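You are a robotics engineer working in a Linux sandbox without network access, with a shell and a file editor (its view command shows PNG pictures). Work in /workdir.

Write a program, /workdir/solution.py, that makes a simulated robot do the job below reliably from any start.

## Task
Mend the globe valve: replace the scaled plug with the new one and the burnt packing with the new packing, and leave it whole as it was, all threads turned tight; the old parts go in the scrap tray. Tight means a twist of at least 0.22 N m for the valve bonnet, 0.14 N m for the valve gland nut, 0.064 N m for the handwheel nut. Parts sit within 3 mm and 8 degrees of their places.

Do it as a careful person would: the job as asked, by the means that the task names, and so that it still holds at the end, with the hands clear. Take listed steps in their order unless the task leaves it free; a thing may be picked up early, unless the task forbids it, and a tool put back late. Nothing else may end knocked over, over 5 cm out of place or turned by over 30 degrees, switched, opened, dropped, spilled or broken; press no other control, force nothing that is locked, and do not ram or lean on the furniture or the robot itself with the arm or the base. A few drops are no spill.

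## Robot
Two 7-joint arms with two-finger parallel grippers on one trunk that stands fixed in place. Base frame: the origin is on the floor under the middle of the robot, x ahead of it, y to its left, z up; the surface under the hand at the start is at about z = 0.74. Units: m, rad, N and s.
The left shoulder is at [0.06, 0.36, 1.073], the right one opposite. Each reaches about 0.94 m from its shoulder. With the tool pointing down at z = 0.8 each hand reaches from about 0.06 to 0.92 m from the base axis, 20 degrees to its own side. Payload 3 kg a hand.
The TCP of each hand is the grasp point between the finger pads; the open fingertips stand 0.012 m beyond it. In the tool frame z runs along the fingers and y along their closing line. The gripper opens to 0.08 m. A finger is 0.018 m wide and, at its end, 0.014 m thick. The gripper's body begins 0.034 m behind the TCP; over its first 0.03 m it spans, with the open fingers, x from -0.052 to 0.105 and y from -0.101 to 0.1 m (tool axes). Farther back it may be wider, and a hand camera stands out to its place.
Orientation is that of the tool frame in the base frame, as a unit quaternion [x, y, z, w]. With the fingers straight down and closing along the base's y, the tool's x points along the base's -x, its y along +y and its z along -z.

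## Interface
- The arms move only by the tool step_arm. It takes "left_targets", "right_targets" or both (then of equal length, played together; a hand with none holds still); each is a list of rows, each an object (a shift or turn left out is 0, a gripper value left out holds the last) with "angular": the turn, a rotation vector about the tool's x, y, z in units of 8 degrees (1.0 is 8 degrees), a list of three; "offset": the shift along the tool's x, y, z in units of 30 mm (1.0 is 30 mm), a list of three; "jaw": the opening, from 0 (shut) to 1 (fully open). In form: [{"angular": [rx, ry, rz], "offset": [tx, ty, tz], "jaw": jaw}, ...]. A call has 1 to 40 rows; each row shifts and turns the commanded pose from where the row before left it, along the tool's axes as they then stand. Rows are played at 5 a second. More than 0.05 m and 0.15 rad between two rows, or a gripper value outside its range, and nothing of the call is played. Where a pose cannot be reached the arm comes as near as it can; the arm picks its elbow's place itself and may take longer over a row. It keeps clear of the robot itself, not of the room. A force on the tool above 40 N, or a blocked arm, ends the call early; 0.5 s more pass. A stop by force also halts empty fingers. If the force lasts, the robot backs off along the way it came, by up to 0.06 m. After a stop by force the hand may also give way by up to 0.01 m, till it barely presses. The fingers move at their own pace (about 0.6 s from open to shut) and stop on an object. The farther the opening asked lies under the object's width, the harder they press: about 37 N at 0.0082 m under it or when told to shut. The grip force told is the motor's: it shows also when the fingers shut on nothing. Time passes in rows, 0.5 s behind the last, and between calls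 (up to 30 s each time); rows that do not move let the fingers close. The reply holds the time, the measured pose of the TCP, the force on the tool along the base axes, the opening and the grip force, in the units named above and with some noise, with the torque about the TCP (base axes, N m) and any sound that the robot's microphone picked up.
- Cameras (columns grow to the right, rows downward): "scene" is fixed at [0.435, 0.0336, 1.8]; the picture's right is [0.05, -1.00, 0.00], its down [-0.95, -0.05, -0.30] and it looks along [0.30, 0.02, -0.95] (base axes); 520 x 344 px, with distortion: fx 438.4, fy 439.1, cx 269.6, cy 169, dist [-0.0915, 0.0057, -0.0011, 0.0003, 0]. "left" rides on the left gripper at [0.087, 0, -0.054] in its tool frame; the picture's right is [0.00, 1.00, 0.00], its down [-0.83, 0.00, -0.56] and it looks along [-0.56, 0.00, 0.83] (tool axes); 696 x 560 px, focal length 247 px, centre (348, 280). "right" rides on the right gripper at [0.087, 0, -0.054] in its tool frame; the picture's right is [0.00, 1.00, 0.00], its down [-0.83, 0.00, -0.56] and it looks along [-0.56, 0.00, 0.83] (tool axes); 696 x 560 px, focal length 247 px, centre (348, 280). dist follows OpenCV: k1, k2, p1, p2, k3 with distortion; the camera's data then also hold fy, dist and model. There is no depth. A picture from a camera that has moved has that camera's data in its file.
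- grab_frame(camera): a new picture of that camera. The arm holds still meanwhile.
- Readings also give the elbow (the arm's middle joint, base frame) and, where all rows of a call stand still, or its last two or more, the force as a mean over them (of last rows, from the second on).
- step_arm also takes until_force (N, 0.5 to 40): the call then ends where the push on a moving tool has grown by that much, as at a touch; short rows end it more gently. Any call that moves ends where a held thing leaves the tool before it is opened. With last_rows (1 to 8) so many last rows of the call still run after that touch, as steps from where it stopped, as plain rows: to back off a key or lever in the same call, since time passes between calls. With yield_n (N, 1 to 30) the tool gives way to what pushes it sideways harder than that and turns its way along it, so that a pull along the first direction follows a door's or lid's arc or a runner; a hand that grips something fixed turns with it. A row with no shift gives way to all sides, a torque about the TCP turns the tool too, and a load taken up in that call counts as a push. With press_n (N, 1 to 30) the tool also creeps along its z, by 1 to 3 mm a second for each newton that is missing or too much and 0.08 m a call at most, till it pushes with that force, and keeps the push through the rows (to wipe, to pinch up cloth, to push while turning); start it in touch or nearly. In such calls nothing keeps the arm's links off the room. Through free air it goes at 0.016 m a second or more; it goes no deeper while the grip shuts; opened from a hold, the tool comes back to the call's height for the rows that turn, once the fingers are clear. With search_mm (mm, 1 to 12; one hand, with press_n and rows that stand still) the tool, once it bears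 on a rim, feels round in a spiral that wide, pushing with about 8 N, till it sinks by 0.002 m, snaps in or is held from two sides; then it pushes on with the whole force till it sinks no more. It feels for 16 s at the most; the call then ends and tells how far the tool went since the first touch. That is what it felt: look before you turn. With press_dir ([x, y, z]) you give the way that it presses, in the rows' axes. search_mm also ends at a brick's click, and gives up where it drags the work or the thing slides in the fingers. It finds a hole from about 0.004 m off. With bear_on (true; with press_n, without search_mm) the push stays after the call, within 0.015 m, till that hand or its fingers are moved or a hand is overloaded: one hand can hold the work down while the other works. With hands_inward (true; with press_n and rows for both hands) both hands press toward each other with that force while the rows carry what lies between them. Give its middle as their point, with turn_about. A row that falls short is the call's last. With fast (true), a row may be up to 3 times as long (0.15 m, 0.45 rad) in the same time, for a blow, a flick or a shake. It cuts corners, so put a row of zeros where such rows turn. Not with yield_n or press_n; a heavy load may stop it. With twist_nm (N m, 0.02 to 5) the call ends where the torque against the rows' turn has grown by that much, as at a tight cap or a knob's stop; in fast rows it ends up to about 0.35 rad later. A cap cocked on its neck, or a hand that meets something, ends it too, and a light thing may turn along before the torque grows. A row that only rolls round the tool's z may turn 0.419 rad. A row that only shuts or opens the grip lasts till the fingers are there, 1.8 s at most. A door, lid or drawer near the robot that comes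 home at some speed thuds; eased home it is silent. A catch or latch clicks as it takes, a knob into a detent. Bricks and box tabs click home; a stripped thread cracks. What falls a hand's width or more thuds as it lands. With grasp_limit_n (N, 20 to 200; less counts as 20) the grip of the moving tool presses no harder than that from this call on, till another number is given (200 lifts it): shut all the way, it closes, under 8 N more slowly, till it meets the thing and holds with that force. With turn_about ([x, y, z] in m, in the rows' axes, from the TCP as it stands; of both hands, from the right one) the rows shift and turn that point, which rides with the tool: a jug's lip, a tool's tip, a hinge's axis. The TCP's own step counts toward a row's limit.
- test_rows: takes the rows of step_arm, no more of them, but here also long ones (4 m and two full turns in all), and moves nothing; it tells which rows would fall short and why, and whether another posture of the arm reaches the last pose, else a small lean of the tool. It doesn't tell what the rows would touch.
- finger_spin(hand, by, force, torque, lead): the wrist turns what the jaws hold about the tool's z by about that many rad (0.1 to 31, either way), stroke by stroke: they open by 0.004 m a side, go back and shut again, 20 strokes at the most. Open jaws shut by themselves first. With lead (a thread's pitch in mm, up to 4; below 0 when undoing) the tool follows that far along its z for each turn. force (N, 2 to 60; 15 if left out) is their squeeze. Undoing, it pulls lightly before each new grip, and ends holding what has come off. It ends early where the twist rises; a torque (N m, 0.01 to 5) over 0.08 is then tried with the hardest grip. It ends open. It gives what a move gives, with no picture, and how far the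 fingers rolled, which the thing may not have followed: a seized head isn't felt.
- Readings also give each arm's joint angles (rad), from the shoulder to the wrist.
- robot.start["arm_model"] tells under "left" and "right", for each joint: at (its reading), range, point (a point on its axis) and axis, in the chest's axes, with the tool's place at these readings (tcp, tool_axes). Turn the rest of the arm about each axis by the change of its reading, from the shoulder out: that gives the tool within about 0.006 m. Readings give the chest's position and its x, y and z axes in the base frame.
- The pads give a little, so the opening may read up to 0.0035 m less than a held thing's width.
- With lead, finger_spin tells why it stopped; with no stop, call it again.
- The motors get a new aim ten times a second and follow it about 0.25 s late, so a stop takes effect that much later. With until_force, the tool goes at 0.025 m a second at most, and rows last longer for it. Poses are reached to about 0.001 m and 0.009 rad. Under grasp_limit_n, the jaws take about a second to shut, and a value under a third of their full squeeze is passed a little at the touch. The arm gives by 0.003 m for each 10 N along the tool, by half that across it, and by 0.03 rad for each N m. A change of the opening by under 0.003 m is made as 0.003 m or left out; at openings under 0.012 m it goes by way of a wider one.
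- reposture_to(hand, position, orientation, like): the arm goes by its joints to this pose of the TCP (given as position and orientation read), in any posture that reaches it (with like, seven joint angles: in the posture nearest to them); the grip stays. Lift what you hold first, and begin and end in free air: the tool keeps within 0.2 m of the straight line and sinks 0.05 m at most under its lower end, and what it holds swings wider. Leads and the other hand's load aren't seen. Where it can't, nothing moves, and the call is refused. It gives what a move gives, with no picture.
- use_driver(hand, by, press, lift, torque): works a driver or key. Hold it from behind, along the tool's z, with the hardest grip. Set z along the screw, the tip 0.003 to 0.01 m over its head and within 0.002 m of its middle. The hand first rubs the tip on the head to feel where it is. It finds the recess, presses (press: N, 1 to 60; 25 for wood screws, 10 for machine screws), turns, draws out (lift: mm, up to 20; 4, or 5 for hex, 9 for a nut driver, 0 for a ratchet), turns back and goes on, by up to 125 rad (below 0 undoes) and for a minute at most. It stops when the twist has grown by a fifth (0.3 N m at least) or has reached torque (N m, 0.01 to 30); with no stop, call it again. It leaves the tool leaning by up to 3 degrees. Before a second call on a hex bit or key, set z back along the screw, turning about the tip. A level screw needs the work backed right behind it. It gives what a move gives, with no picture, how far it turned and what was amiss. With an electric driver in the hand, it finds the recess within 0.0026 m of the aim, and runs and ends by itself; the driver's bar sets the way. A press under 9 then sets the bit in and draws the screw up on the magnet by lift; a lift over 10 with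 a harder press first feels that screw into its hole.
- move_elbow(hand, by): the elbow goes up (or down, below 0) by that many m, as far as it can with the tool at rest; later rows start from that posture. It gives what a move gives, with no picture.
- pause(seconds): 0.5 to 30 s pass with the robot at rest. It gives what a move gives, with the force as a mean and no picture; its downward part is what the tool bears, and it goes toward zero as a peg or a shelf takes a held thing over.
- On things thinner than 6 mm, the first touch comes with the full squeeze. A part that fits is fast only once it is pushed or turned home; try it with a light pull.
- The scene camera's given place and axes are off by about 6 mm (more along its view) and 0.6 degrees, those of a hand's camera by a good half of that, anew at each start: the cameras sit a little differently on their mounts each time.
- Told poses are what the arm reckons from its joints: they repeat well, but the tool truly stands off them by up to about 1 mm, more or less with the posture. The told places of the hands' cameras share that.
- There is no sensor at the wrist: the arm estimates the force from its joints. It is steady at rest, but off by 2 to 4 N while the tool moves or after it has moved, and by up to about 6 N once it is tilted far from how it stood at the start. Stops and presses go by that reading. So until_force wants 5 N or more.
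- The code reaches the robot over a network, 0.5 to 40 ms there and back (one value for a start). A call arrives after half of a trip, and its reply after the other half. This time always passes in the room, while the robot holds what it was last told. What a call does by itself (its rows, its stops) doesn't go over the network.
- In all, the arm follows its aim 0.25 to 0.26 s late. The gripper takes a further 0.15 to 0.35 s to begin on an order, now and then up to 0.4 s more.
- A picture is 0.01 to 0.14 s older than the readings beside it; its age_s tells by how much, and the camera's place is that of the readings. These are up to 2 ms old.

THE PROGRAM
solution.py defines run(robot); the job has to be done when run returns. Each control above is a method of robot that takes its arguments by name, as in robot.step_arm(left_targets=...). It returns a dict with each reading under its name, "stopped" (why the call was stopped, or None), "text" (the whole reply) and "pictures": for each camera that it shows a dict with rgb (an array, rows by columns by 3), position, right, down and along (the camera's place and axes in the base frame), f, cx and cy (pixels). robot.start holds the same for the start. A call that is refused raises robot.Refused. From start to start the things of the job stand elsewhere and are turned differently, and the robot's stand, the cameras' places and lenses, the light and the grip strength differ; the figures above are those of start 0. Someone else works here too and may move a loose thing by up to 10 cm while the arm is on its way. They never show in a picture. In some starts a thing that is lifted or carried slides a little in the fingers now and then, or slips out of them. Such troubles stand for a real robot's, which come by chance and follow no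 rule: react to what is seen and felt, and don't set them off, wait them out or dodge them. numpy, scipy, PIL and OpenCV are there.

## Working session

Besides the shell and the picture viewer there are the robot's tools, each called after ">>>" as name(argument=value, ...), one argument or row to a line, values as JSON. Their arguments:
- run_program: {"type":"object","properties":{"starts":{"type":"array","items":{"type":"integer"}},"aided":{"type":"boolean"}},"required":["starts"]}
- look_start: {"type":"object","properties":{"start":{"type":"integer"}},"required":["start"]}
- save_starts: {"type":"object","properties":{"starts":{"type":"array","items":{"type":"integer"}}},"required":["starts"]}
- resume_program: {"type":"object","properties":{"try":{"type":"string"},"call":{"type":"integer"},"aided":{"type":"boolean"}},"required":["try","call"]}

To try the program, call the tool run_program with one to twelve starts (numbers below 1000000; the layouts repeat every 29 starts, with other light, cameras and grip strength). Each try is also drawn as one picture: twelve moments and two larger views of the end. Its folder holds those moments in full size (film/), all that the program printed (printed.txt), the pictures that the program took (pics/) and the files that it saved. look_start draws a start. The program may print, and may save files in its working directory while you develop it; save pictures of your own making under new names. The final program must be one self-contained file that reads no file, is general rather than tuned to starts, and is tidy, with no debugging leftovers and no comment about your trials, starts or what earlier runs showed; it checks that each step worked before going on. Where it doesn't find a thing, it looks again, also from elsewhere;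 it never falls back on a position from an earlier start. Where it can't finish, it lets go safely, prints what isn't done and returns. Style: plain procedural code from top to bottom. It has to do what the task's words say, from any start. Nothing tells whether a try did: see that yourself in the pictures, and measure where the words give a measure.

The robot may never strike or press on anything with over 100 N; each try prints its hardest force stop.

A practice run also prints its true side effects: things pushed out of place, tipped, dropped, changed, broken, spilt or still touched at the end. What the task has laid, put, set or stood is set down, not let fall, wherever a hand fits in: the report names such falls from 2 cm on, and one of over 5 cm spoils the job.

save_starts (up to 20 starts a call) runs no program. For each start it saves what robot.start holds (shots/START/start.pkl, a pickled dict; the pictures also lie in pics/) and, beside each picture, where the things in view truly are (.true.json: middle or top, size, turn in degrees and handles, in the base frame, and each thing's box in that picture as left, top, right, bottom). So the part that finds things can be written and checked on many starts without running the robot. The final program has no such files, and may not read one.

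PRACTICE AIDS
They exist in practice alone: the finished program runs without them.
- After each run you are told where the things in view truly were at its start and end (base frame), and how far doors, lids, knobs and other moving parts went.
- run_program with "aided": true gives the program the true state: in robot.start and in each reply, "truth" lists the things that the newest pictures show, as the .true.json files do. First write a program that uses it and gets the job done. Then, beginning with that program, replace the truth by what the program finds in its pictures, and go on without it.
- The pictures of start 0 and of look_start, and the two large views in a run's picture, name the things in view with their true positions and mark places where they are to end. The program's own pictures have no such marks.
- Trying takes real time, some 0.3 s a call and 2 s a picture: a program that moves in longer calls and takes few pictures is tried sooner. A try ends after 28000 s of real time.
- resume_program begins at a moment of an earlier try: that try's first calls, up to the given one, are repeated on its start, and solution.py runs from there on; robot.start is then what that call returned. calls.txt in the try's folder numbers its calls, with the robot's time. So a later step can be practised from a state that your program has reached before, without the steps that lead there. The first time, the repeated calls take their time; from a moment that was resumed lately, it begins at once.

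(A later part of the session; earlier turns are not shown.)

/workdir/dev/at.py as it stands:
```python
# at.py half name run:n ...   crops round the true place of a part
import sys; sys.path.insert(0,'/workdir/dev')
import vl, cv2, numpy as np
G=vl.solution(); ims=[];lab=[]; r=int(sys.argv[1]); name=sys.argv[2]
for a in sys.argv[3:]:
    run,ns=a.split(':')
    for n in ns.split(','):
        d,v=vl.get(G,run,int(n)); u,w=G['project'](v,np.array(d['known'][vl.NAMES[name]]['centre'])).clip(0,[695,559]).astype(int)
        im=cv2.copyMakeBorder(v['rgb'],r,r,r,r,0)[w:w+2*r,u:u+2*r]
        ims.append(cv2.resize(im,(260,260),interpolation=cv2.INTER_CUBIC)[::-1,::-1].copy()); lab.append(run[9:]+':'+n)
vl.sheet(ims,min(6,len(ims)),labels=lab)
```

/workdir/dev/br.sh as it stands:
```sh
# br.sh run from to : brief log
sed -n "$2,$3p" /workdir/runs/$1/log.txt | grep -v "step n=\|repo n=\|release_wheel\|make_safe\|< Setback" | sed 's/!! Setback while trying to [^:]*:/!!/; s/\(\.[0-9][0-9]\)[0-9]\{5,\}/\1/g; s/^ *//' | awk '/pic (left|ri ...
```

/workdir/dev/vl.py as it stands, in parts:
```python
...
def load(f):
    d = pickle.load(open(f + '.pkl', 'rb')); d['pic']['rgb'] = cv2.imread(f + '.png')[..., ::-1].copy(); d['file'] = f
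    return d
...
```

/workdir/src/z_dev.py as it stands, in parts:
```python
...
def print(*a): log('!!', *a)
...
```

```bash
cd /workdir; python dev/t13.py spindle 040_start58:334,552,561 040_start56:461,470,499,513 040_start47:$(sed -n 440,560p runs/040_start47/log.txt | grep -B1 "@L spindle" | grep -o "#[0-9]* pic" | tr -d '#pic ' | head -5 | paste -sd,) | cut -c1-200; python - <<'E'
import pickle
for r,n in (('58',552),('56',461),('56',513)):
    k=pickle.load(open(f'/workdir/runs/040_start{r}/p{n:04d}.pkl','rb'))['known']
    print(k['valve spindle'],k['valve bonnet'],sep='\n')
E
```

```text
040_start58 334 0.0 [(0.28, 90, 57), (0.27, 91, 58), (0.27, 87, 46), (0.27, 84, 67), (0.26, 88, 46)] true 100 -101.0 0.0
040_start58 552 0.0 [(0.24, 87, 48), (0.17, 88, 59), (0.17, 86, 25), (0.16, 88, 69), (0.14, 91, 132)] true 100 -101.0 0.0
040_start58 561 0.28 [(0.29, 88, 176), (0.28, 98, 162), (0.27, 91, 47), (0.26, 90, 33), (0.15, 86, 60)] true 100 -101.0 [-9.73  4.96  1.77]
040_start56 461 0.0 [(0.15, 88, 88), (0.14, 88, 87), (0.08, 88, 104), (0.08, 84, 56), (0.07, 85, 283)] true 104 -3.0 0.0
040_start56 470 0.53 [(0.53, 103, 90), (0.26, 85, 108), (0.25, 82, 107), (0.23, 92, 88), (0.21, 78, 119)] true 104 -3.0 [-1.1   6.83 -0.03]
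040_start56 499 0.21 [(0.21, 89, 91), (0.15, 87, 77), (0.14, 88, 87), (0.11, 86, 61), (0.1, 89, 62)] true 104 -3.0 [-0.57 10.97  7.87]
040_start56 513 0.46 [(0.46, 103, 89), (0.26, 85, 107), (0.25, 85, 107), (0.18, 80, 115), (0.17, 83, 94)] true 102 -10.0 [-1.5   7.02 -0.02]
040_start47 467 0.56 [(0.56, 102, 175), (0.41, 98, 171), (0.4, 98, 171), (0.23, 92, 57), (0.22, 90, 60)] true 102 -97.0 [ 4.49 -1.95  1.44]
040_start47 475 0.57 [(0.57, 102, 176), (0.41, 98, 171), (0.4, 98, 172), (0.23, 90, 61), (0.22, 92, 57)] true 102 -98.0 [ 4.91 -2.37  2.95]
040_start47 483 0.46 [(0.46, 98, 175), (0.41, 98, 172), (0.31, 94, 188), (0.24, 92, 57), (0.23, 95, 166)] true 102 -98.0 [ 5.94 -1.24  4.75]
040_start47 491 0.5 [(0.5, 101, 172), (0.36, 96, 184), (0.32, 95, 177), (0.25, 96, 164), (0.24, 95, 166)] true 102 -99.0 [6.66 0.09 3.17]
040_start47 502 0.55 [(0.55, 103, 173), (0.55, 103, 173), (0.28, 93, 168), (0.22, 83, 139), (0.22, 82, 149)] true 102 -96.0 [ 0.41 -0.72  1.01]
{'name': 'valve spindle', 'centre': [0.54, -0.055, 0.755], 'size': [0.018, 0.018, 0.092], 'yaw': -101.0, 'tilt': 100, 'foot_top_z': [0.735, 0.774]}
{'name': 'valve bonnet', 'centre': [0.546, -0.057, 0.757], 'size': [0.041, 0.041, 0.048], 'yaw': -114.0, 'tilt': 106, 'foot_top_z': [0.724, 0.791]}
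{'name': 'valve spindle', 'centre': [0.539, -0.001, 0.753], 'size': [0.018, 0.018, 0.092], 'yaw': -3.0, 'tilt': 104, 'foot_top_z': [0.731, 0.774]}
{'name': 'valve bonnet', 'centre': [0.539, -0.016, 0.757], 'size': [0.041, 0.041, 0.048], 'yaw': -90.0, 'tilt': 106, 'foot_top_z': [0.731, 0.783]}
{'name': 'valve spindle', 'centre': [0.54, -0.001, 0.753], 'size': [0.018, 0.018, 0.092], 'yaw': -10.0, 'tilt': 102, 'foot_top_z': [0.731, 0.775]}
{'name': 'valve bonnet', 'centre': [0.54, -0.016, 0.757], 'size': [0.041, 0.041, 0.048], 'yaw': -89.0, 'tilt': 106, 'foot_top_z': [0.731, 0.783]}
```

View /workdir/pics/m.png

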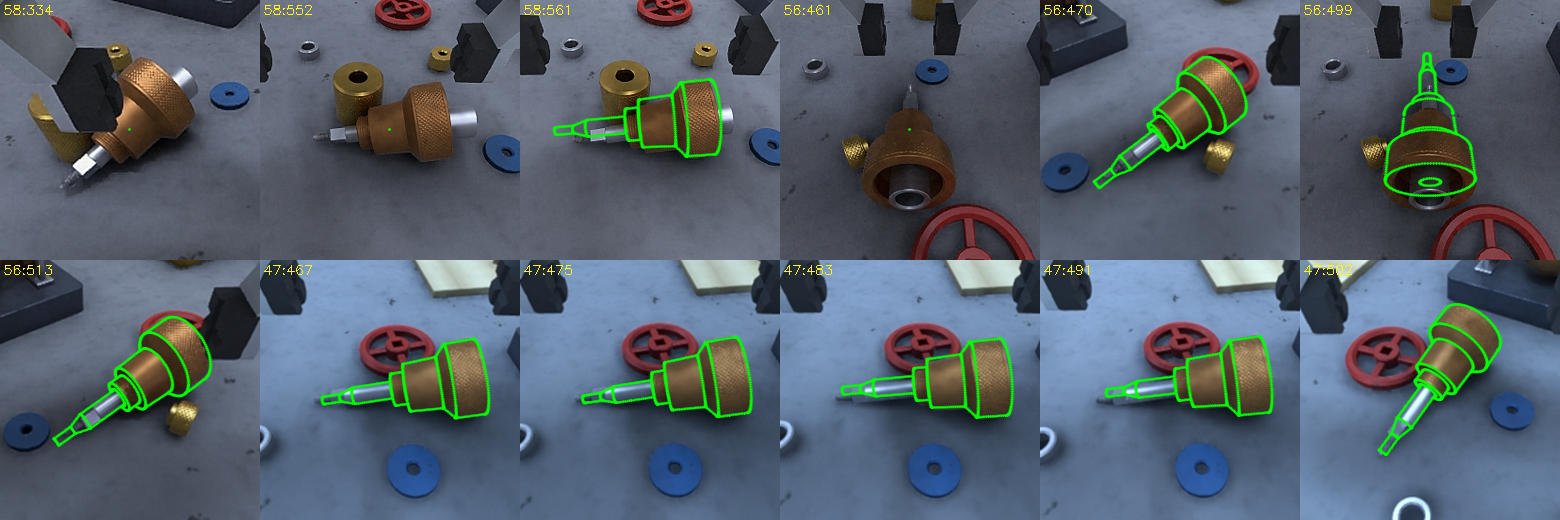

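```bash
cd /workdir; sh dev/br.sh 040_start52 469 690 130 | grep "@L\|@G\|@g\|!!\|pick_up" | cut -c1-120; echo; sh dev/br.sh 040_start47 578 830 130 | grep "@L\|@G\|@g\|!!\|pick_up" | cut -c1-120;  echo; sh dev/br.sh 040_start47 1040 1140 150| grep "@L\|@G\|@g\|!!\|pick_up\|test" | cut -c1-170 | head -24; sh dev/br.sh 040_start53 690 815 150| grep "@L\|@G\|@g\|!!\|pick_up" | cut -c1-120
```

```text
!! the spindle slipped in the fingers.
#504 @L spindle True [0.25, 0.54] err=[-7.2 -1.1  3.6] tilt=97/101 0.74
> pick_up left spindle 0.02 0.0 0 t=650
#511 @L spindle True [0.34, 0.58] err=[-7.  -0.1 -0. ] tilt=104/101 0.74
#518 @g spindle [-59.  -0.  -7.] err=[-6.6  0.2  0.5] tilt=104/99
@G spindle [-59.  -0.  -7.] -103.5 err=[-6.6  0.2  0.5] tilt=104/99
#528 @L spindle True [0.55, 0.55] err=[-9.   1.5 -0. ] tilt=104/100 0.74
> pick_up left spindle -0.09 0.0 0 t=684
#535 @L spindle True [0.45, 0.58] err=[-8.7  1.5  0. ] tilt=104/100 0.74
#542 @g spindle [-59.6   0.  -10.9] err=[-8.2  0.6  0.2] tilt=104/98
@G spindle [-59.6   0.  -10.9] -103.8 err=[-8.2  0.6  0.2] tilt=104/98
#552 @L spindle True [0.47, 0.54] err=[-9.   1.5  0.1] tilt=104/100 0.74
> pick_up left spindle -0.08 0.0 0 t=720
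#559 @L spindle True [0.41, 0.44] err=[-9.7  1.2  2.9] tilt=99/100 0.74
#565 @g spindle [-60.4  -0.   -5.3] err=[-8.8  0.9  3.7] tilt=99/98
@G spindle [-60.4  -0.   -5.3] -98.7 err=[-8.8  0.9  3.7] tilt=99/98
#575 @L spindle True [0.54, 0.54] err=[-10.    1.8  -1. ] tilt=104/100 0.74
> pick_up left spindle -0.11 0.0 0 t=749
#582 @L spindle True [0.46, 0.58] err=[-10.2   1.5  -1. ] tilt=104/100 0.74
#589 @g spindle [-59.5   0.  -11.2] err=[-10.5   1.4   1.4] tilt=104/96
@G spindle [-59.5   0.  -11.2] -103.9 err=[-10.5   1.4   1.4] tilt=104/96
#599 @L spindle True [0.48, 0.48] err=[-14.9   1.8  -1.8] tilt=104/101 0.74
> pick_up left spindle -0.09 0.0 0 t=782
#606 @L spindle True [0.33, 0.4] err=[-16.1   1.6   1.1] tilt=98/101 0.74
#612 @g spindle [-60.2  -0.   -5. ] err=[-15.4   1.9  14.4] tilt=98/72
@G spindle [-60.2  -0.   -5. ] -98.2 err=[-15.4   1.9  14.4] tilt=98/72
#622 @L spindle True [0.12, 0.67] err=[ 0.8  0.1 -0.2] tilt=0/0 0.74
!! the spindle does not come to stand.
> pick_up right spindle 0.79 0.0 0 t=820
#632 @L spindle True [0.18, 0.7] err=[-0.6 -0.4 -0.2] tilt=0/0 0.74
@g spindle [-0.1  0.  64.8] err=[-0.5 -0.3 -0.4] tilt=0/0
@G spindle [-0.1  0.  65.3] 0.0 err=[-0.5 -0.3 -0.9] tilt=0/0
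> pick_up left new packing -0.03 0.0 0 t=851

!! the fingers shut to 16.1 mm, which is not the spindle.
#529 @L spindle True [0.27, 0.6] err=[5.4 8.2 2.4] tilt=103/101 0.74
> pick_up right spindle 0.93 0.0 -0.005 t=698
#536 @L spindle True [0.51, 0.52] err=[4.2 6.3 4.7] tilt=99/101 0.74
#542 @g spindle [-63.3   0.   -4.6] err=[4.2 5.8 5.1] tilt=99/100
@G spindle [-63.3   0.   -4.6] -98.4 err=[4.2 5.8 5.1] tilt=99/100
#552 @L spindle True [0.49, 0.54] err=[6.  0.7 2. ] tilt=104/102 0.74
> pick_up left spindle 0.11 0.0 0 t=736
#562 @L spindle True [0.55, 0.56] err=[6.7 0.8 2.6] tilt=103/102 0.74
#568 @g spindle [-59.1  -0.   -9.7] err=[6.1 1.4 2.4] tilt=103/101
@G spindle [-59.1  -0.   -9.7] -102.7 err=[6.1 1.4 2.4] tilt=103/101
!! the spindle slipped in the fingers.
#580 @L spindle True [0.53, 0.55] err=[3.  0.2 1. ] tilt=104/102 0.74
> pick_up left spindle -0.10 0.0 0 t=761
#587 @L spindle True [0.57, 0.57] err=[ 3.5 -0.1  1. ] tilt=104/102 0.74
#594 @g spindle [-59.5  -0.  -10.2] err=[ 3.8 -0.6  1.1] tilt=103/102
@G spindle [-59.5  -0.  -10.2] -103.5 err=[ 3.8 -0.6  1.1] tilt=103/102
#604 @L spindle True [0.53, 0.53] err=[0.  0.6 1.2] tilt=104/103 0.74
> pick_up left spindle -0.09 0.0 0 t=798
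#611 @L spindle True [0.43, 0.43] err=[-0.8  0.5  3.7] tilt=99/103 0.74
#617 @g spindle [-60.2   0.   -5.3] err=[-1.1  0.4  3.7] tilt=99/102
@G spindle [-60.2   0.   -5.3] -99.1 err=[-1.1  0.4  3.7] tilt=99/102
#627 @L spindle True [0.47, 0.48] err=[-3.9  0.7 -0. ] tilt=104/103 0.74
> pick_up left spindle -0.09 0.0 0 t=826
#634 @L spindle True [0.44, 0.44] err=[-5.6  0.7  2.8] tilt=99/103 0.74
#640 @g spindle [-60.2   0.   -5.7] err=[-5.3  1.2  3.1] tilt=99/103
@G spindle [-60.2   0.   -5.7] -98.9 err=[-5.3  1.2  3.1] tilt=99/103
#650 @L spindle True [0.47, 0.47] err=[-6.6  1.1 -0. ] tilt=104/103 0.74
> pick_up left spindle -0.08 0.0 0 t=854
#657 @L spindle True [0.41, 0.41] err=[-7.7  1.   2. ] tilt=100/103 0.74
#663 @g spindle [-60.3  -0.   -7. ] err=[-8.1  1.4  4. ] tilt=100/98
@G spindle [-60.3  -0.   -7. ] -100.1 err=[-8.1  1.4  4. ] tilt=100/98
#673 @L spindle True [0.2, 0.46] err=[-12.7   1.6  -0.8] tilt=104/101 0.74
> pick_up left spindle -0.08 0.0 0 t=881
#680 @L spindle True [0.41, 0.41] err=[-11.8   2.5  -1. ] tilt=104/101 0.74
#687 @g spindle [-58.8  -0.  -10.7] err=[-12.4   2.4   4.3] tilt=104/89
@G spindle [-58.8  -0.  -10.7] -103.8 err=[-12.4   2.4   4.3] tilt=104/89
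#697 @L spindle True [0.48, 0.48] err=[-13.4   2.8  -1. ] tilt=104/101 0.74
!! the spindle does not come to stand.
> pick_up left spindle -0.17 0.0 0 t=918
#704 @L spindle True [0.37, 0.44] err=[-13.5   3.   -0.9] tilt=104/101 0.74
#711 @g spindle [-59.3   0.  -11.1] err=[-13.5   2.3  10.4] tilt=104/71
@G spindle [-59.3   0.  -11.1] -104.0 err=[-13.5   2.3  10.4] tilt=104/71
#721 @L spindle True [0.23, 0.47] err=[-16.2   1.   -2. ] tilt=104/100 0.74
> pick_up left spindle -0.05 0.0 0 t=944
#728 @L spindle True [0.31, 0.31] err=[-17.8   1.    0.9] tilt=99/100 0.74
#734 @g spindle [-60.2  -0.   -5.5] err=[-16.7   1.2  13.7] tilt=99/71
@G spindle [-60.2  -0.   -5.5] -98.8 err=[-16.7   1.2  13.7] tilt=99/71
!! the left arm did not get through: stopped in row 4 (left hand): the force on the tool passed its limit at 40 N (the r
#742 @g spindle [-60.2  -0.   -5.5] err=[ 9.5 -0.5 26.6] tilt=90/7
@G spindle [-60.2  -0.   -5.5] -98.8 err=[ 9.5 -0.5 26.6] tilt=90/7

!! the gland slipped in the fingers.
#920 @L gland True [0.68, 0.91] err=[-1.3  0.1  0. ] tilt=0/0 0.74
> pick_up right gland 0.34 0.0 0 t=1202
#927 @L gland True [0.68, 0.93] err=[-0.3 -0.7  0. ] tilt=0/0 0.74
!! the gland has moved.
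> pick_up right gland 0.42 0.0 0 t=1212
#934 @L gland True [0.66, 0.93] err=[-0.5 -0.1  0. ] tilt=0/0 0.74
!! the gland slipped in the fingers.
#944 @L gland True [0.68, 0.93] err=[-0.8  0.2  0. ] tilt=0/0 0.74
> pick_up right gland 0.43 0.0 0 t=1228
#951 @L gland True [0.67, 0.93] err=[-0.6  0.4  0. ] tilt=0/0 0.74
!! the gland slipped in the fingers.
#963 @L gland True [0.81, 0.91] err=[ 27.4 -48.9 -30. ] tilt=180/0 0.74
> pick_up right gland 0.33 0.0 0 t=1248
#970 @L gland True [0.79, 0.91] err=[ 27.2 -48.9 -30. ] tilt=180/0 0.74
#976 @g gland [ -0.1  -0.  -12. ] err=[-0.6 -0.2 -0.2] tilt=180/180
@G gland [ -0.1  -0.  -12. ] 179.8 err=[-0.6 -0.2 -0.2] tilt=180/180
!! there is no way to set the gland down.
#979 @g gland [ -0.1  -0.  -12. ] err=[-1.3 -0.9 -0.1] tilt=180/180
@G gland [ -0.1  -0.  -12. ] 179.8 err=[-1.3 -0.9 -0.1] tilt=180/180
> pick_up right follower 0.52 0.0 0 t=839
#628 @L follower True [0.56, 0.77] err=[0.9 0.1 0.5] tilt=0/0 0.74
@g follower [-0.1 -0.  13.8] err=[0.5 0.6 0.4] tilt=0/0
@G follower [-0.1 -0.  12.8] 0.1 err=[0.5 0.6 1.4] tilt=0/0
> pick_up right gland -0.47 0.0 0 t=877
#652 @L gland True [0.76, 0.93] err=[0.7 0.5 0. ] tilt=180/180 0.74
#658 @g gland [ -0.1   0.  -11.9] err=[0.5 0.3 0.4] tilt=180/180
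@G gland [ -0.1   0.  -11.9] -179.9 err=[0.5 0.3 0.4] tilt=180/180
!! there is no way to set the gland down.
!! the gland slipped in the fingers.
#665 @L gland True [0.82, 0.83] err=[ 2.7  0.8 -0.3] tilt=90/90 0.74
> pick_up right gland 0.01 0.31 0 t=900
#672 @L gland True [0.79, 0.81] err=[ 2.6  0.1 -0.3] tilt=90/90 0.74
#678 @g gland [-26.7  -0.   13.4] err=[2.1 0.2 0.2] tilt=90/90
@G gland [-26.7  -0.   12.4] -72.1 err=[1.8 0.2 1.2] tilt=90/90
!! the gland slipped in the fingers.
#691 @L gland True [0.72, 0.81] err=[0.  0.6 0. ] tilt=180/180 0.74
> pick_up right gland 0.64 0.0 0 t=939
#702 @L gland True [0.79, 0.93] err=[-0.3  0.5  0. ] tilt=180/180 0.74
#708 @g gland [ -1.    0.  -11.5] err=[-0.4  0.   0. ] tilt=180/180
@G gland [ -1.   0. -11.] -179.9 err=[-0.4  0.  -0.5] tilt=180/180
!! there is no way to set the gland down.
```

```bash
cd /workdir; sed -n 1066,1080p runs/040_start47/log.txt | cut -c1-170; echo; sh dev/br.sh 040_start49 580 600 140;  sh dev/br.sh 040_start47 985 996 140; echo; sh dev/br.sh 040_start48 738 800 140 | grep -v "@V"; grep "END wheel wa" runs/040_start48/log.txt; echo; sed -n 636,646p runs/040_start53/log.txt | cut -c1-200; grep -n "valve gland nut" runs/040_start53/log.txt | head -2; sh dev/br.sh 040_start53 199 222 130
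```

```text
> fetch gland t=1212
 > pick_up right gland 0.4259911932803979 0.0 0 t=1212
   #931 [1216] r step n=1  p=[ 0.6033 -0.1144  0.9697] yaw=24 t=0 d=[ 0.6 -0.7 -0.3] F=[-0.1, -1.4, 0.0] Mz=0.12 w=0.0431 q3=0.2 q7=0.0
   #932 [1217] r step n=3  p=[ 0.6027 -0.1128  0.8233] yaw=24 t=0 d=[0.  0.9 0.3] F=[0.0, -1.7, 2.7] Mz=-0.02 w=0.0431 q3=0.1 q7=0.1
   #934 pic right
@L gland True [0.66, 0.93] err=[-0.5 -0.1  0. ] tilt=0/0 0.74
   #935 [1219] r step n=1  p=[ 0.6029 -0.1135  0.7983] yaw=24 t=0 d=[ 0.4 -0.4  0.3] F=[-2.3, -1.4, 2.0] Mz=0.06 w=0.0431 q3=0.1 q7=0.1
   #936 [1221] r step n=7 {'until_force': 6} p=[ 0.6027 -0.1133  0.773 ] yaw=24 t=0 d=[ 0.2 -0.2 -0. ] F=[0.7, -1.8, 2.1] Mz=0.23 w=0.0431 q3=0.1 q7=0.1
   #937 [1223] r step n=1  p=[ 0.6027 -0.1133  0.773 ] yaw=24 t=0 d=[ 0.2 -0.2 -0. ] F=[0.3, -2.1, 2.6] Mz=0.23 w=0.0295 q3=0.1 q7=0.1
   #938 [1224] r step n=1  p=[ 0.602  -0.1136  0.8031] yaw=24 t=0 d=[-0.5 -0.5  0.1] F=[-0.3, -2.1, 0.7] Mz=-0.04 w=0.0195 q3=0.1 q7=0.1
        | stopped in row 1 (right hand): the held thing left the tool; the commanded pose is now the measured one
  < Setback pick_up the gland slipped in the fingers
 < Setback fetch the gland slipped in the fingers
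!! Setback while trying to tighten the gland nut and, through it, the bonnet: the gland slipped in the fingers.
> make_safe t=1224

#513 @L follower True [0.55, 0.73] err=[-1.1 -0.3  0.5] tilt=0/0 0.74
| stopped in row 29 (right hand): touch
!! the fingers shut to 0.0 mm, which is not the follower.
> search follower t=706
> inspect follower t=706
#524 @L follower True [0.5, 0.64] err=[-1.4  0.2  0.5] tilt=0/0 0.74
=== step 14 fit the gland follower call=872 t=1138
> fetch follower t=1138
> pick_up right follower 1.03 0.0 0 t=1138
#878 @L follower True [0.32, 0.78] err=[-0.6 -0.2  0.5] tilt=0/0 0.74
!! the follower has moved.

> lower_onto right 0.165 0.1755 0.46 t=944
@DROP washer
!! the washer slipped in the fingers.
> search washer t=950
> seen_on_valve washer t=950
@H washer None None None
@H washer None None None
> felt_on_valve washer t=956
> seen_on_valve washer t=972
| heard: thud
@H washer None None None
@H washer None None None
> felt_on_valve washer t=978
!! the washer is not on the valve.
> search washer t=992
> seen_on_valve washer t=992
END wheel washer [0.669, -0.059, 0.762] 13.0 180

@g new packing [-3.2  0.  10. ] err=[ 1.9 -0.2  0.2] tilt=90/90
@G new packing [-3.2  0.  10.5] -63.9 err=[ 2.1 -0.  -0.2] tilt=90/90
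   #577 [789] r step n=5  p=[ 0.5757 -0.1308  0.9696] yaw=35 t=26 d=[ 0.5 -0.4 -0.4] F=[-0.7, 0.7, 0.5] Mz=-0.01 w=0.0166 q3=0.0 q7=-0.5
   #579 [792] r step n=11  p=[0.5212 0.0369 0.9695] yaw=221 t=49 d=[ 0.5  0.3 -0.5] F=[-1.8, -0.4, 0.4] Mz=0.05 w=0.0166 q3=0.3 q7=-3.4
   #580 [793] r step n=5  p=[0.5216 0.0377 0.9044] yaw=221 t=49 d=[  0.9   1.1 131.7] F=[-1.9, 0.7, 1.4] Mz=-0.04 w=0.0166 q3=0.0 q7=-3.1
        | right hand out of reach, approached as far as the arm can: row 2 (row 2: joint 6 at its end (1 is at the shoulder); short by 0.013 m and 0.0 rad)
  < Setback set_down the right arm did not get through: out of reach
 < Setback fetch the right arm did not get through: out of reach
!! Setback while trying to fit the new packing: the right arm did not get through: out of reach.
> make_safe t=793
  #581 [794] r step n=2  p=[0.5215 0.0371 0.9695] yaw=221 t=48 d=[-0.1 -0.6 -0.5] F=[-0.8, 1.7, -0.2] Mz=0.02 w=0.0166 q3=0.0 q7=-3.1
918:END valve gland nut [0.508, -0.019, 0.966] -179.0 180
@DROP gland
| heard: thud
!! the gland slipped in the fingers.
> search gland t=290
> inspect gland t=290
#198 @L gland True [0.83, 0.91] err=[1.  1.1 0. ] tilt=180/180 0.74
=== step 6 take off the gland follower call=198 t=293
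> lift_off right follower t=293
#204 @V 0.57 [0.7358 0.0309] [0.8 0.9]
```

```bash
cd /workdir; sed -n 1030,1062p runs/040_start47/log.txt | cut -c1-150 | grep -v "<\|> "; sed -n 580,592p runs/040_start49/log.txt | cut -c1-150; python dev/at.py 110 gland 040_start47:920,927,934,944; cp pics/m.png /tmp/1.png;  python dev/at.py 60 follower 040_start49:513,524; python -c "
import cv2,numpy as np
cv2.imwrite('pics/m.png',np.hstack([cv2.imread(f) for f in('/tmp/1.png','pics/m.png')]))"
```

```text
   #906 [1188] r step n=4  p=[ 0.6028 -0.161   0.9711] yaw=20 t=0 d=[ 0.2 -1.   1.1] F=[0.1, -2.5, 0.8] Mz=0.07 w=0.0431 q3=0.1 q7=0.0
   #907 [1189] r step n=3  p=[ 0.6021 -0.1601  0.8231] yaw=20 t=0 d=[-0.5 -0.1  0.1] F=[1.5, -1.3, 1.1] Mz=0.15 w=0.0431 q3=0.1 q7=0.1
   #909 pic right
@L gland True [0.67, 0.93] err=[-1.2 -0.2  0. ] tilt=0/0 0.74
   #910 [1191] r step n=1  p=[ 0.6029 -0.1608  0.798 ] yaw=20 t=0 d=[ 0.1 -0.6 -0. ] F=[-0.4, -3.1, -0.8] Mz=0.11 w=0.0431 q3=0.1 q7=0.1
   #911 [1193] r step n=7 {'until_force': 6} p=[ 0.6029 -0.1605  0.7735] yaw=20 t=0 d=[ 0.1 -0.3  0.5] F=[0.8, -2.5, 3.3] Mz=0.24 w=0.0431 q3=0.1 q7=0
   #912 [1195] r step n=1  p=[ 0.6029 -0.1604  0.7735] yaw=20 t=0 d=[ 0.1 -0.2  0.5] F=[0.4, -2.4, 3.4] Mz=0.23 w=0.0295 q3=0.1 q7=0.1
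   #913 [1196] r step n=1  p=[ 0.6022 -0.1601  0.8034] yaw=20 t=0 d=[-0.6  0.1  0.4] F=[0.1, -0.9, 2.5] Mz=0.08 w=0.0 q3=0.1 q7=0.1
        | stopped in row 1 (right hand): the held thing left the tool; the commanded pose is now the measured one
!! Setback while trying to tighten the gland nut and, through it, the bonnet: the gland slipped in the fingers.
  #914 [1197] r step n=1  p=[ 0.6023 -0.1601  0.8033] yaw=20 t=0 d=[ 0.1  0.  -0.1] F=[0.2, -1.1, 2.5] Mz=0.08 w=0.0139 q3=0.1 q7=0.1
  #915 [1198] r step n=3  p=[ 0.6022 -0.1605  0.9696] yaw=20 t=0 d=[ 0.  -0.4 -0.4] F=[-0.5, -2.2, 1.1] Mz=0.03 w=0.0139 q3=0.1 q7=0.0
   #917 [1199] r step n=1  p=[ 0.5831 -0.1671  0.9702] yaw=20 t=0 d=[-0.3 -0.1  0.2] F=[0.6, -1.4, 1.3] Mz=0.01 w=0.08 q3=0.1 q7=0.0
   #918 [1200] r step n=3  p=[ 0.5838 -0.1664  0.8202] yaw=20 t=0 d=[0.4 0.6 0.2] F=[-1.7, -1.2, 2.8] Mz=0.11 w=0.08 q3=0.1 q7=0.1
   #920 pic right
@L gland True [0.68, 0.91] err=[-1.3  0.1  0. ] tilt=0/0 0.74
   #922 [1206] r step n=3  p=[ 0.5831 -0.1672  0.97  ] yaw=20 t=0 d=[-0.3 -0.2  0. ] F=[0.3, 0.8, 2.7] Mz=0.06 w=0.08 q3=0.1 q7=0.0
   #924 [1207] r step n=1  p=[ 0.6015 -0.1638  0.9698] yaw=20 t=0 d=[-0.2  0.1 -0.2] F=[-1.5, -0.6, 1.9] Mz=0.14 w=0.0431 q3=0.1 q7=0.0
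   #925 [1208] r step n=3  p=[ 0.6017 -0.1645  0.8235] yaw=20 t=0 d=[-0.  -0.6  0.5] F=[0.6, -4.3, 2.9] Mz=0.11 w=0.0431 q3=0.1 q7=0.1
   #927 pic right
@L gland True [0.68, 0.93] err=[-0.3 -0.7  0. ] tilt=0/0 0.74
!! Setback while trying to tighten the gland nut and, through it, the bonnet: the gland has moved.
   #511 [694] r step n=3  p=[ 0.5547 -0.161   0.803 ] yaw=22 t=0 d=[-0.6  0.4  0. ] F=[-1.1, 2.5, -0.1] Mz=-0.13 w=0.0304 q3=0.1 q7=0.1
   #513 pic right
@L follower True [0.55, 0.73] err=[-1.1 -0.3  0.5] tilt=0/0 0.74
   #514 [696] r step n=1  p=[ 0.5543 -0.1615  0.7779] yaw=22 t=0 d=[-0.6 -0.2 -0.1] F=[1.3, 1.8, 2.4] Mz=-0.07 w=0.0304 q3=0.1 q7=0.1
   #515 [702] r step n=29 {'until_force': 6} p=[ 0.5551 -0.1615  0.7523] yaw=22 t=0 d=[ 0.2 -0.2  3.3] F=[0.0, -0.5, 2.6] Mz=0.02 w=0.0304 q3=0.1 q7=0
        | stopped in row 29 (right hand): touch
   #516 [703] r step n=1  p=[ 0.5551 -0.1616  0.7533] yaw=22 t=0 d=[ 0.2 -0.3  0.1] F=[0.2, -1.0, 2.4] Mz=-0.08 w=0.0304 q3=0.1 q7=0.1
   #517 [704] r step n=1  p=[ 0.5551 -0.1617  0.7533] yaw=22 t=0 d=[ 0.2 -0.4  0.1] F=[0.1, -1.1, 2.4] Mz=-0.07 w=0.0 q3=0.1 q7=0.1
   #518 [705] r step n=1  p=[ 0.5551 -0.1617  0.7533] yaw=22 t=0 d=[ 0.2 -0.4  0.1] F=[0.2, -1.2, 2.4] Mz=-0.08 w=0.0311 q3=0.1 q7=0.1
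  < Setback pick_up the fingers shut to 0.0 mm, which is not the follower
 < Setback fetch the fingers shut to 0.0 mm, which is not the follower
!! Setback while trying to fit the gland follower: the fingers shut to 0.0 mm, which is not the follower.
> make_safe t=705
```

View /workdir/pics/m.png

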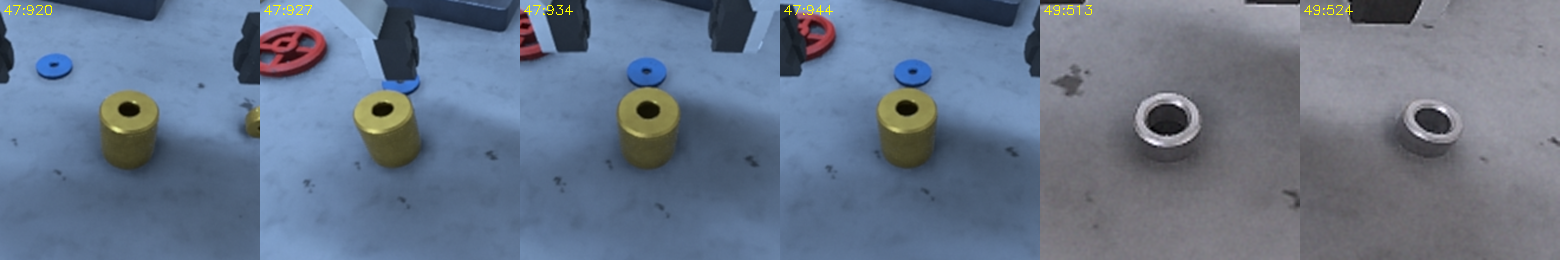

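```bash
cd /workdir; wc -l src/*.py; cat dev/cfg.json; cat src/a_head.py src/b_motion.py
```

```text
  138 src/a_head.py
  231 src/b_motion.py
   88 src/c_room.py
  349 src/d_find.py
  150 src/d_search.py
  186 src/d_see.py
  236 src/e_handle.py
  244 src/f_valve.py
  186 src/g_job.py
  110 src/z_dev.py
 1918 total
{"extra":"drop.py","p":0.5,"most":1}
"""Mends a globe valve: strips it, swaps its plug and packing, and builds it up again."""
import re
from itertools import product

import cv2
import numpy as np
from scipy.optimize import least_squares
from scipy.spatial.transform import Rotation

TABLE = 0.74
SIDE = {'left': 1, 'right': -1}
OTHER = {'left': 'right', 'right': 'left'}
UP = np.array([0.0, 0.0, 1.0])
DOWN = np.diag([-1.0, 1.0, -1.0])
TURN = 2 * np.pi
TRAVEL = TABLE + 0.23
REACH = 0.79
FINGERTIP = 0.012
CLEARANCE = 0.014   # how much wider than a part the fingers open to pass round it
TIGHT = 100     # the cost of a pose in which the hand barely fits
MAP_CELL = 0.002
CHROMA = 2.0    # how much more a change of hue counts toward an edge than one of brightness
FAINT = 0.015   # the slope of brightness, per pixel, at which an edge begins to count
CRISP = 0.05    # the slope of an edge that is more than a shadow's

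# Metres. grip: the TCP over the part's foot; seat: the foot over the table in the whole valve.
# least: the score at which a fit in a picture counts as that part.
PARTS = {
    'nut': dict(tall=0.013, wide=0.017, jaws=0.016, grip=0.0145, seat=0.169, colour='brass', least=0.5),
    'washer': dict(tall=0.004, wide=0.025, jaws=0.0245, grip=0.0115, seat=0.165, colour='blue', least=0.4),
    'wheel': dict(tall=0.010, wide=0.056, jaws=0.0535, grip=0.013, seat=0.155, colour='red', least=0.35),
    'gland': dict(tall=0.032, wide=0.029, jaws=0.0288, grip=0.033, seat=0.112, colour='brass', least=0.42),
    'follower': dict(tall=0.009, wide=0.017, jaws=0.0166, grip=0.0135, seat=0.131, colour='steel', least=0.52),
    'old packing': dict(tall=0.011, wide=0.017, jaws=0.0166, grip=0.0135, seat=0.120, colour='burnt', least=0.48),
    'new packing': dict(tall=0.011, wide=0.017, jaws=0.0166, grip=0.0135, seat=0.120, colour='white', least=0.38),
    'bonnet': dict(tall=0.048, wide=0.042, jaws=0.028, grip=0.040, seat=0.072, colour='copper', least=0.3),
    'spindle': dict(tall=0.0915, wide=0.042, jaws=0.0099, grip=0.065, seat=0.084, colour='copper', least=0.3),
    'old plug': dict(tall=0.050, wide=0.021, jaws=0.0112, grip=0.047, seat=0.048, colour='scale', least=0.28),
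    'new plug': dict(tall=0.050, wide=0.021, jaws=0.0112, grip=0.047, seat=0.048, colour='brass', least=0.28),
}
REVERSIBLE = ('washer', 'wheel', 'follower', 'old packing', 'new packing')
# Half sections of the turned parts: radius and height in millimetres.
PACKING = [(0, 0), (5.5, 0), (8.6, 0.3), (8.6, 10.7), (5.5, 11), (0, 11)]
PLUG = [(0, 0), (3.8, 0.6), (3.8, 10), (7.8, 10.3), (10.6, 14), (10.6, 18), (7.4, 20.3), (7.4, 34.5), (5.7, 35),
        (5.7, 49.5), (0, 50)]
SECTIONS = {
    'body': [(0, 72), (20.2, 72), (14.2, 75.5), (14.2, 82), (11.5, 82), (0, 82)],
    'bonnet': [(0, 0), (20.7, 0), (20.7, 15.6), (14.5, 21.2), (13.7, 39.5), (9.3, 40), (9.3, 47.5), (5.8, 48), (0, 48)],
    'spindle': [(0, 0), (4.9, 0), (4.9, 71.3), (2.3, 80), (2.3, 91), (0, 91.5)],
    'follower': [(0, 0), (5.9, 0), (8.5, 0.4), (8.5, 8.6), (5.9, 9), (0, 9)],
    'gland': [(0, 0), (10.5, 0), (14.7, 0.2), (14.7, 31), (5.6, 32), (0, 32)],
    'wheel': [(21, 2.7), (25.8, 0), (27.6, 2.9), (27.6, 7.2), (22.7, 10), (21, 7.3)],
    'washer': [(0, 0), (12.6, 0), (12.6, 3.7), (3, 4), (0, 4)],
    'nut': [(0, 0), (2.8, 0), (6.4, 0), (6.4, 3), (8.8, 3.1), (8.8, 12.7), (3.2, 13.2), (0, 13.2)],
    'old packing': PACKING, 'new packing': PACKING, 'old plug': PLUG, 'new plug': PLUG,
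}
# Logarithms of brightness, red over green and green over blue, all against the table; their spreads; and the mean
# likeness to that colour over a part in plain view.
COLOURS = {
    'table': ((-0.1, 0, 0), (0.35, 0.06, 0.08), 0.5),
    'yellow': ((0.1, 0.23, 1.09), (0.6, 0.12, 0.3), 0.5),
    'brass': ((-0.2, 0.24, 0.68), (0.7, 0.1, 0.22), 0.5),
    'copper': ((-0.6, 0.41, 0.52), (0.6, 0.12, 0.2), 0.4),
    'red': ((-0.8, 0.96, 0.07), (0.7, 0.3, 0.2), 0.3),
    'blue': ((-0.5, -0.42, -0.34), (0.6, 0.2, 0.2), 0.3),
    'burnt': ((-1.2, 0.12, 0.14), (0.45, 0.12, 0.17), 0.25),
    'scale': ((-0.7, 0.0, 0.2), (0.5, 0.08, 0.12), 0.4),
    'white': ((0.5, 0.03, 0.06), (0.28, 0.06, 0.09), 0.18),
    'steel': ((-0.1, 0.01, 0.02), (0.45, 0.06, 0.1), 0.3),
}
SHADES = (0.0, 0.3, 0.6)    # how much the hand's shadow may take off the brightness
# Turns of each thread and its pitch.
THREADS = {'nut': (6, 0.0008), 'gland': (4, 0.0013), 'bonnet': (4, 0.0015)}
FLOORS = {'table': TABLE, 'tray': TABLE + 0.004, 'board': TABLE + 0.009, 'base': TABLE + 0.018}
BASE_SIZE = np.array([0.09, 0.14])
TRAY_SIZE = np.array([0.12, 0.10])
LEAFLET_WIDTH = 0.42
PAD_SHIFT = np.array([-0.0004, 0, -0.0024])
BODY_TOP = 0.082
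BONNET_LIFT = 0.006
BONNET_HANG = 0.013
SPINDLE_TIP = 0.1755
LOWEST_OVER_SPINDLE = SPINDLE_TIP - 0.032

link = {}       # the robot and its newest readings
aim = {}        # hand: pose as x, y, z, yaw and the two parts of its lean
command = {}    # hand: position and axes that the robot has been told to hold
held = {}       # hand: name, foot and axes of the part in the tool's frame
loose = {}      # name: foot, axes and floor of a part that is off the valve
lost = {}       # name: where a part that has to be looked for was last
fitted = {}     # name: height of the foot over the table, for parts on the valve
opinions = {}   # name: a place, and for each look at the part there which axes it spoke for and how much
cameras = {}    # hand: shift and turn of the camera on its mount, and the table's colour in it
scene = {}      # valve, tray, leaflet, the map of the bare table and the first views of it


class Setback(Exception):
    """A step did not work."""


class Missing(Setback):
    """A search has not found a part."""


class Caught(Setback):
    """A part would not come off the valve."""


# ---------------------------------------------------------------- where the parts are

def standing(name, height):
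    """The height on the valve of a part and, with the spindle, of the bonnet that comes along with it."""
    bonnet = height - PARTS['spindle']['seat'] + PARTS['bonnet']['seat'] + BONNET_LIFT
    return {name: height, 'bonnet': bonnet} if name == 'spindle' else {name: height}


def forget(name):
    loose.pop(name, None)
    lost.pop(name, None)
    for part in standing(name, 0.0):
        fitted.pop(part, None)


def lose(name, last):
    """Notes that a part has to be looked for, and where it was last."""
    forget(name)
    lost[name] = np.array([*last[:2], TABLE])


def rest_height(name):
    """Where a part belongs now; those on the bonnet stand higher till it is screwed home."""
    raised = name in ('old packing', 'new packing', 'follower', 'gland') and 'bonnet' in fitted
    return PARTS[name]['seat'] + (fitted['bonnet'] - PARTS['bonnet']['seat'] if raised else 0.0)


def note_fitted(name, height):
    forget(name)
    fitted.update(standing(name, height))


# ---------------------------------------------------------------- poses and motion

def spin(angle):
    return Rotation.from_rotvec([0, 0, angle]).as_matrix()


def heading(angle):
    return np.array([np.cos(angle), np.sin(angle), 0.0])


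def make_pose(point, yaw, tilt=0.0, toward=None):
    """Tool pose with this yaw, its fingers tilted from straight down toward a direction."""
    toward = yaw if toward is None else toward
    return np.array([*point, yaw, tilt * np.sin(toward), -tilt * np.cos(toward)])


def axes_of(pose):
    return Rotation.from_rotvec([pose[4], pose[5], 0]).as_matrix() @ spin(pose[3]) @ DOWN


def swing(start, end):
    """The shortest turn from one direction to another, as a rotation vector."""
    normal = np.cross(start, end)
    size = np.linalg.norm(normal)
    return normal / max(size, 1e-12) * np.arctan2(size, start @ end)


def pose_of(point, axes, near_yaw):
    lean = swing(-UP, axes[:, 2])
    flat = Rotation.from_rotvec(-lean).as_matrix() @ axes @ DOWN
    yaw = near_yaw + wrap(np.arctan2(flat[1, 0], flat[0, 0]) - near_yaw)
    return np.array([*point, yaw, lean[0], lean[1]])


def wrap(angle, period=TURN):
    return (angle + period / 2) % period - period / 2


def apart(point, other):
    """How far two points lie apart on the level."""
    return np.linalg.norm(np.subtract(point[:2], other[:2]))


def shifted(pose, by):
    return np.array([*(pose[:3] + by), *pose[3:]])


def at_height(pose, z):
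    return shifted(pose, UP * (z - pose[2]))


def reading(hand, name):
    return link['readings'][f'{hand}_{name}']


def tool(hand):
    return np.array(reading(hand, 'position')), Rotation.from_quat(reading(hand, 'orientation')).as_matrix()


def from_shoulder(hand, point):
    return np.asarray(point)[:2] - link['shoulder'][hand][:2]


def bearing(hand, point):
    x, y = from_shoulder(hand, point)
    return np.arctan2(y, x)


def distance(hand, point):
    return np.linalg.norm(from_shoulder(hand, point))


def mid_yaw(hand, point):
    """The yaw at which the wrist's last joint stands in the middle of its range."""
    return bearing(hand, point) + SIDE[hand] * np.mean(link['roll range'][hand])


def call(control, **arguments):
    try:
        reply = getattr(link['robot'], control)(**arguments)
    except link['robot'].Refused as refusal:
        raise Setback(f'{control} was refused: {refusal}')
    if 'time' in reply:
        link['readings'] = reply
    return reply


def adopt_measured(hand):
    point, axes = tool(hand)
    aim[hand] = pose_of(point, axes, bearing(hand, point) + SIDE[hand] * reading(hand, 'joint angles')[6])
    command[hand] = point, axes


def plan(hand, poses, step, turn):
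    """Rows through the poses, rounded as the robot rounds them, and where they end."""
    last, (point, axes), rows = aim[hand], command[hand], []
    for pose in poses:
        change = pose - last
        count = int(np.ceil(max(np.linalg.norm(change[:3]) / step, np.linalg.norm(change[3:]) / turn, 1) - 1e-6))
        for k in range(1, count + 1):
            between = last + change * k / count
            offset = np.round(axes.T @ (between[:3] - point), 4)
            angular = np.round(Rotation.from_matrix(axes.T @ axes_of(between)).as_rotvec(), 3)
            point, axes = point + axes @ offset, axes @ Rotation.from_rotvec(angular).as_matrix()
            rows.append({'offset': (offset / 0.03).tolist(), 'angular': (angular / np.radians(8)).tolist()})
        last = pose
    return rows, (point, axes)


def reachable(hand, *poses):
    rows, _ = plan(hand, poses, 0.25, 0.5)
    try:
        return 'fall short' not in call('test_rows', **{hand + '_targets': rows[:40]})['text']
    except Setback:
        return False


def jaw_row(opening):
    return {'jaw': float(np.clip(opening / 0.08, 0, 1))}


def play(hand, rows, **options):
    """Plays rows. True if a touch that was asked for ended them; any other stop is a setback."""
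    for first in range(0, len(rows), 40):
        reply = call('step_arm', **{hand + '_targets': rows[first:first + 40]}, **options)
        stopped = reply['stopped'] or ''
        short = 'out of reach' in reply['text']
        if stopped or short:
            break
    if short or (stopped and "row's line" not in reply['text']):
        adopt_measured(hand)
    if hand in held and reading(hand, 'opening') < 0.85 * held[hand]['width']:
        adopt_measured(hand)
        name = held.pop(hand)['name']
        lose(name, aim[hand])
        raise Setback(f'the {name} slipped in the fingers')
    if short or (stopped and 'until_force' not in options):
        raise Setback(f'the {hand} arm did not get through: {stopped or "out of reach"}')
    return bool(stopped)


def move(hand, *poses, step=0.045, turn=0.13, before=(), after=(), opening=None, **options):
    rows, command[hand] = plan(hand, poses, step, turn)
    aim[hand] = poses[-1]
    if opening is not None:
        rows[0].update(jaw_row(opening))
    return play(hand, [*before, *rows, *after], **options)


def glide(hand, pose, opening=None):
    """A move through free air; it also trims away drift between the plan and the readings."""
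    rolling = abs(pose[3] - aim[hand][3]) > 0.6
    step = 0.045 if hand in held else 0.06
    move(hand, pose, step=step, turn=0.3 if rolling else 0.18, opening=opening, fast=True)
    (point, axes), (seen_point, seen_axes) = command[hand], tool(hand)
    error = Rotation.from_matrix(seen_axes @ axes.T).as_rotvec()
    command[hand] = point + 0.1 * (seen_point - point), Rotation.from_rotvec(0.1 * error).as_matrix() @ axes


def feel(hand, pose, force=6, step=0.002):
    """Goes slowly and straight to a pose. True if it touched something on the way."""
    start = aim[hand]
    way = (pose - start)[:3] / max(np.linalg.norm((pose - start)[:3]), 1e-9)
    touched = move(hand, pose, step=step, until_force=force)
    if touched and aim[hand] is pose:
        back = way * (way @ (tool(hand)[0] - pose[:3]))
        aim[hand] = shifted(pose, back)
        command[hand] = command[hand][0] + back, command[hand][1]
    return touched


def set_jaws(hand, opening):
    play(hand, [jaw_row(opening)])
    return reading(hand, 'opening')


def rise(hand):
    if aim[hand][2] < TRAVEL - 0.03:
        glide(hand, at_height(aim[hand], TRAVEL))


def reposture(hand, pose):
    """Goes by the joints to a place high over a pose, with the elbow over the line from shoulder to hand."""
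    height, ahead = max(aim[hand][2], pose[2], TRAVEL + 0.08), bearing(hand, pose)
    if aim[hand][2] < height - 0.01 and reachable(hand, at_height(aim[hand], height)):
        glide(hand, at_height(aim[hand], height))
    call('reposture_to', hand=hand, position=[*pose[:2].tolist(), float(height)],
         orientation=Rotation.from_matrix(axes_of(pose)).as_quat().tolist(),
         like=np.array([-SIDE[hand] * ahead, 0.4, 0, 1.5, 0, 1.2, SIDE[hand] * (pose[3] - ahead)]).tolist())
    adopt_measured(hand)


def untwist(hand, limit=0.55):
    """Straightens an arm whose elbow has wandered sideways, if it can be done."""
    if abs(reading(hand, 'joint angles')[2]) > limit and hand not in held and np.hypot(*aim[hand][4:]) < 0.3:
        try:
            reposture(hand, aim[hand])
        except Setback as setback:
            print(f'The {hand} arm keeps its posture: {setback}.')


def cross(hand, pose, opening=None):
    """A move high over the table; by the joints if the arm cannot follow the straight line."""
    untwist(hand)
    if not reachable(hand, pose):
        reposture(hand, pose)
    glide(hand, pose, opening)


def travel(hand, pose, opening=None):
    """Up, across and down to a pose, with the other arm out of the way."""
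    go_home(OTHER[hand])
    link['home'].discard(hand)
    rise(hand)
    cross(hand, at_height(pose, max(pose[2], TRAVEL)), opening)
    if pose[2] < TRAVEL - 1e-4:
        glide(hand, pose)


def go_home(hand):
    """Takes a hand out of the other's way; with a part in it, it stays low over the table."""
    if hand not in link['home'] and hand != link['holding']:
        rise(hand)
        if hand in held:
            cross(hand, make_pose(scene['valve'] + [-0.17, 0.22 * SIDE[hand], 0.23], 0.0))
        else:
            glide(hand, at_height(aim[hand], max(aim[hand][2], TRAVEL + 0.06)))
            cross(hand, make_pose(link['shoulder'][hand] + [0.33, 0.15 * SIDE[hand], 0.03], 0.0))
        link['home'].add(hand)
```

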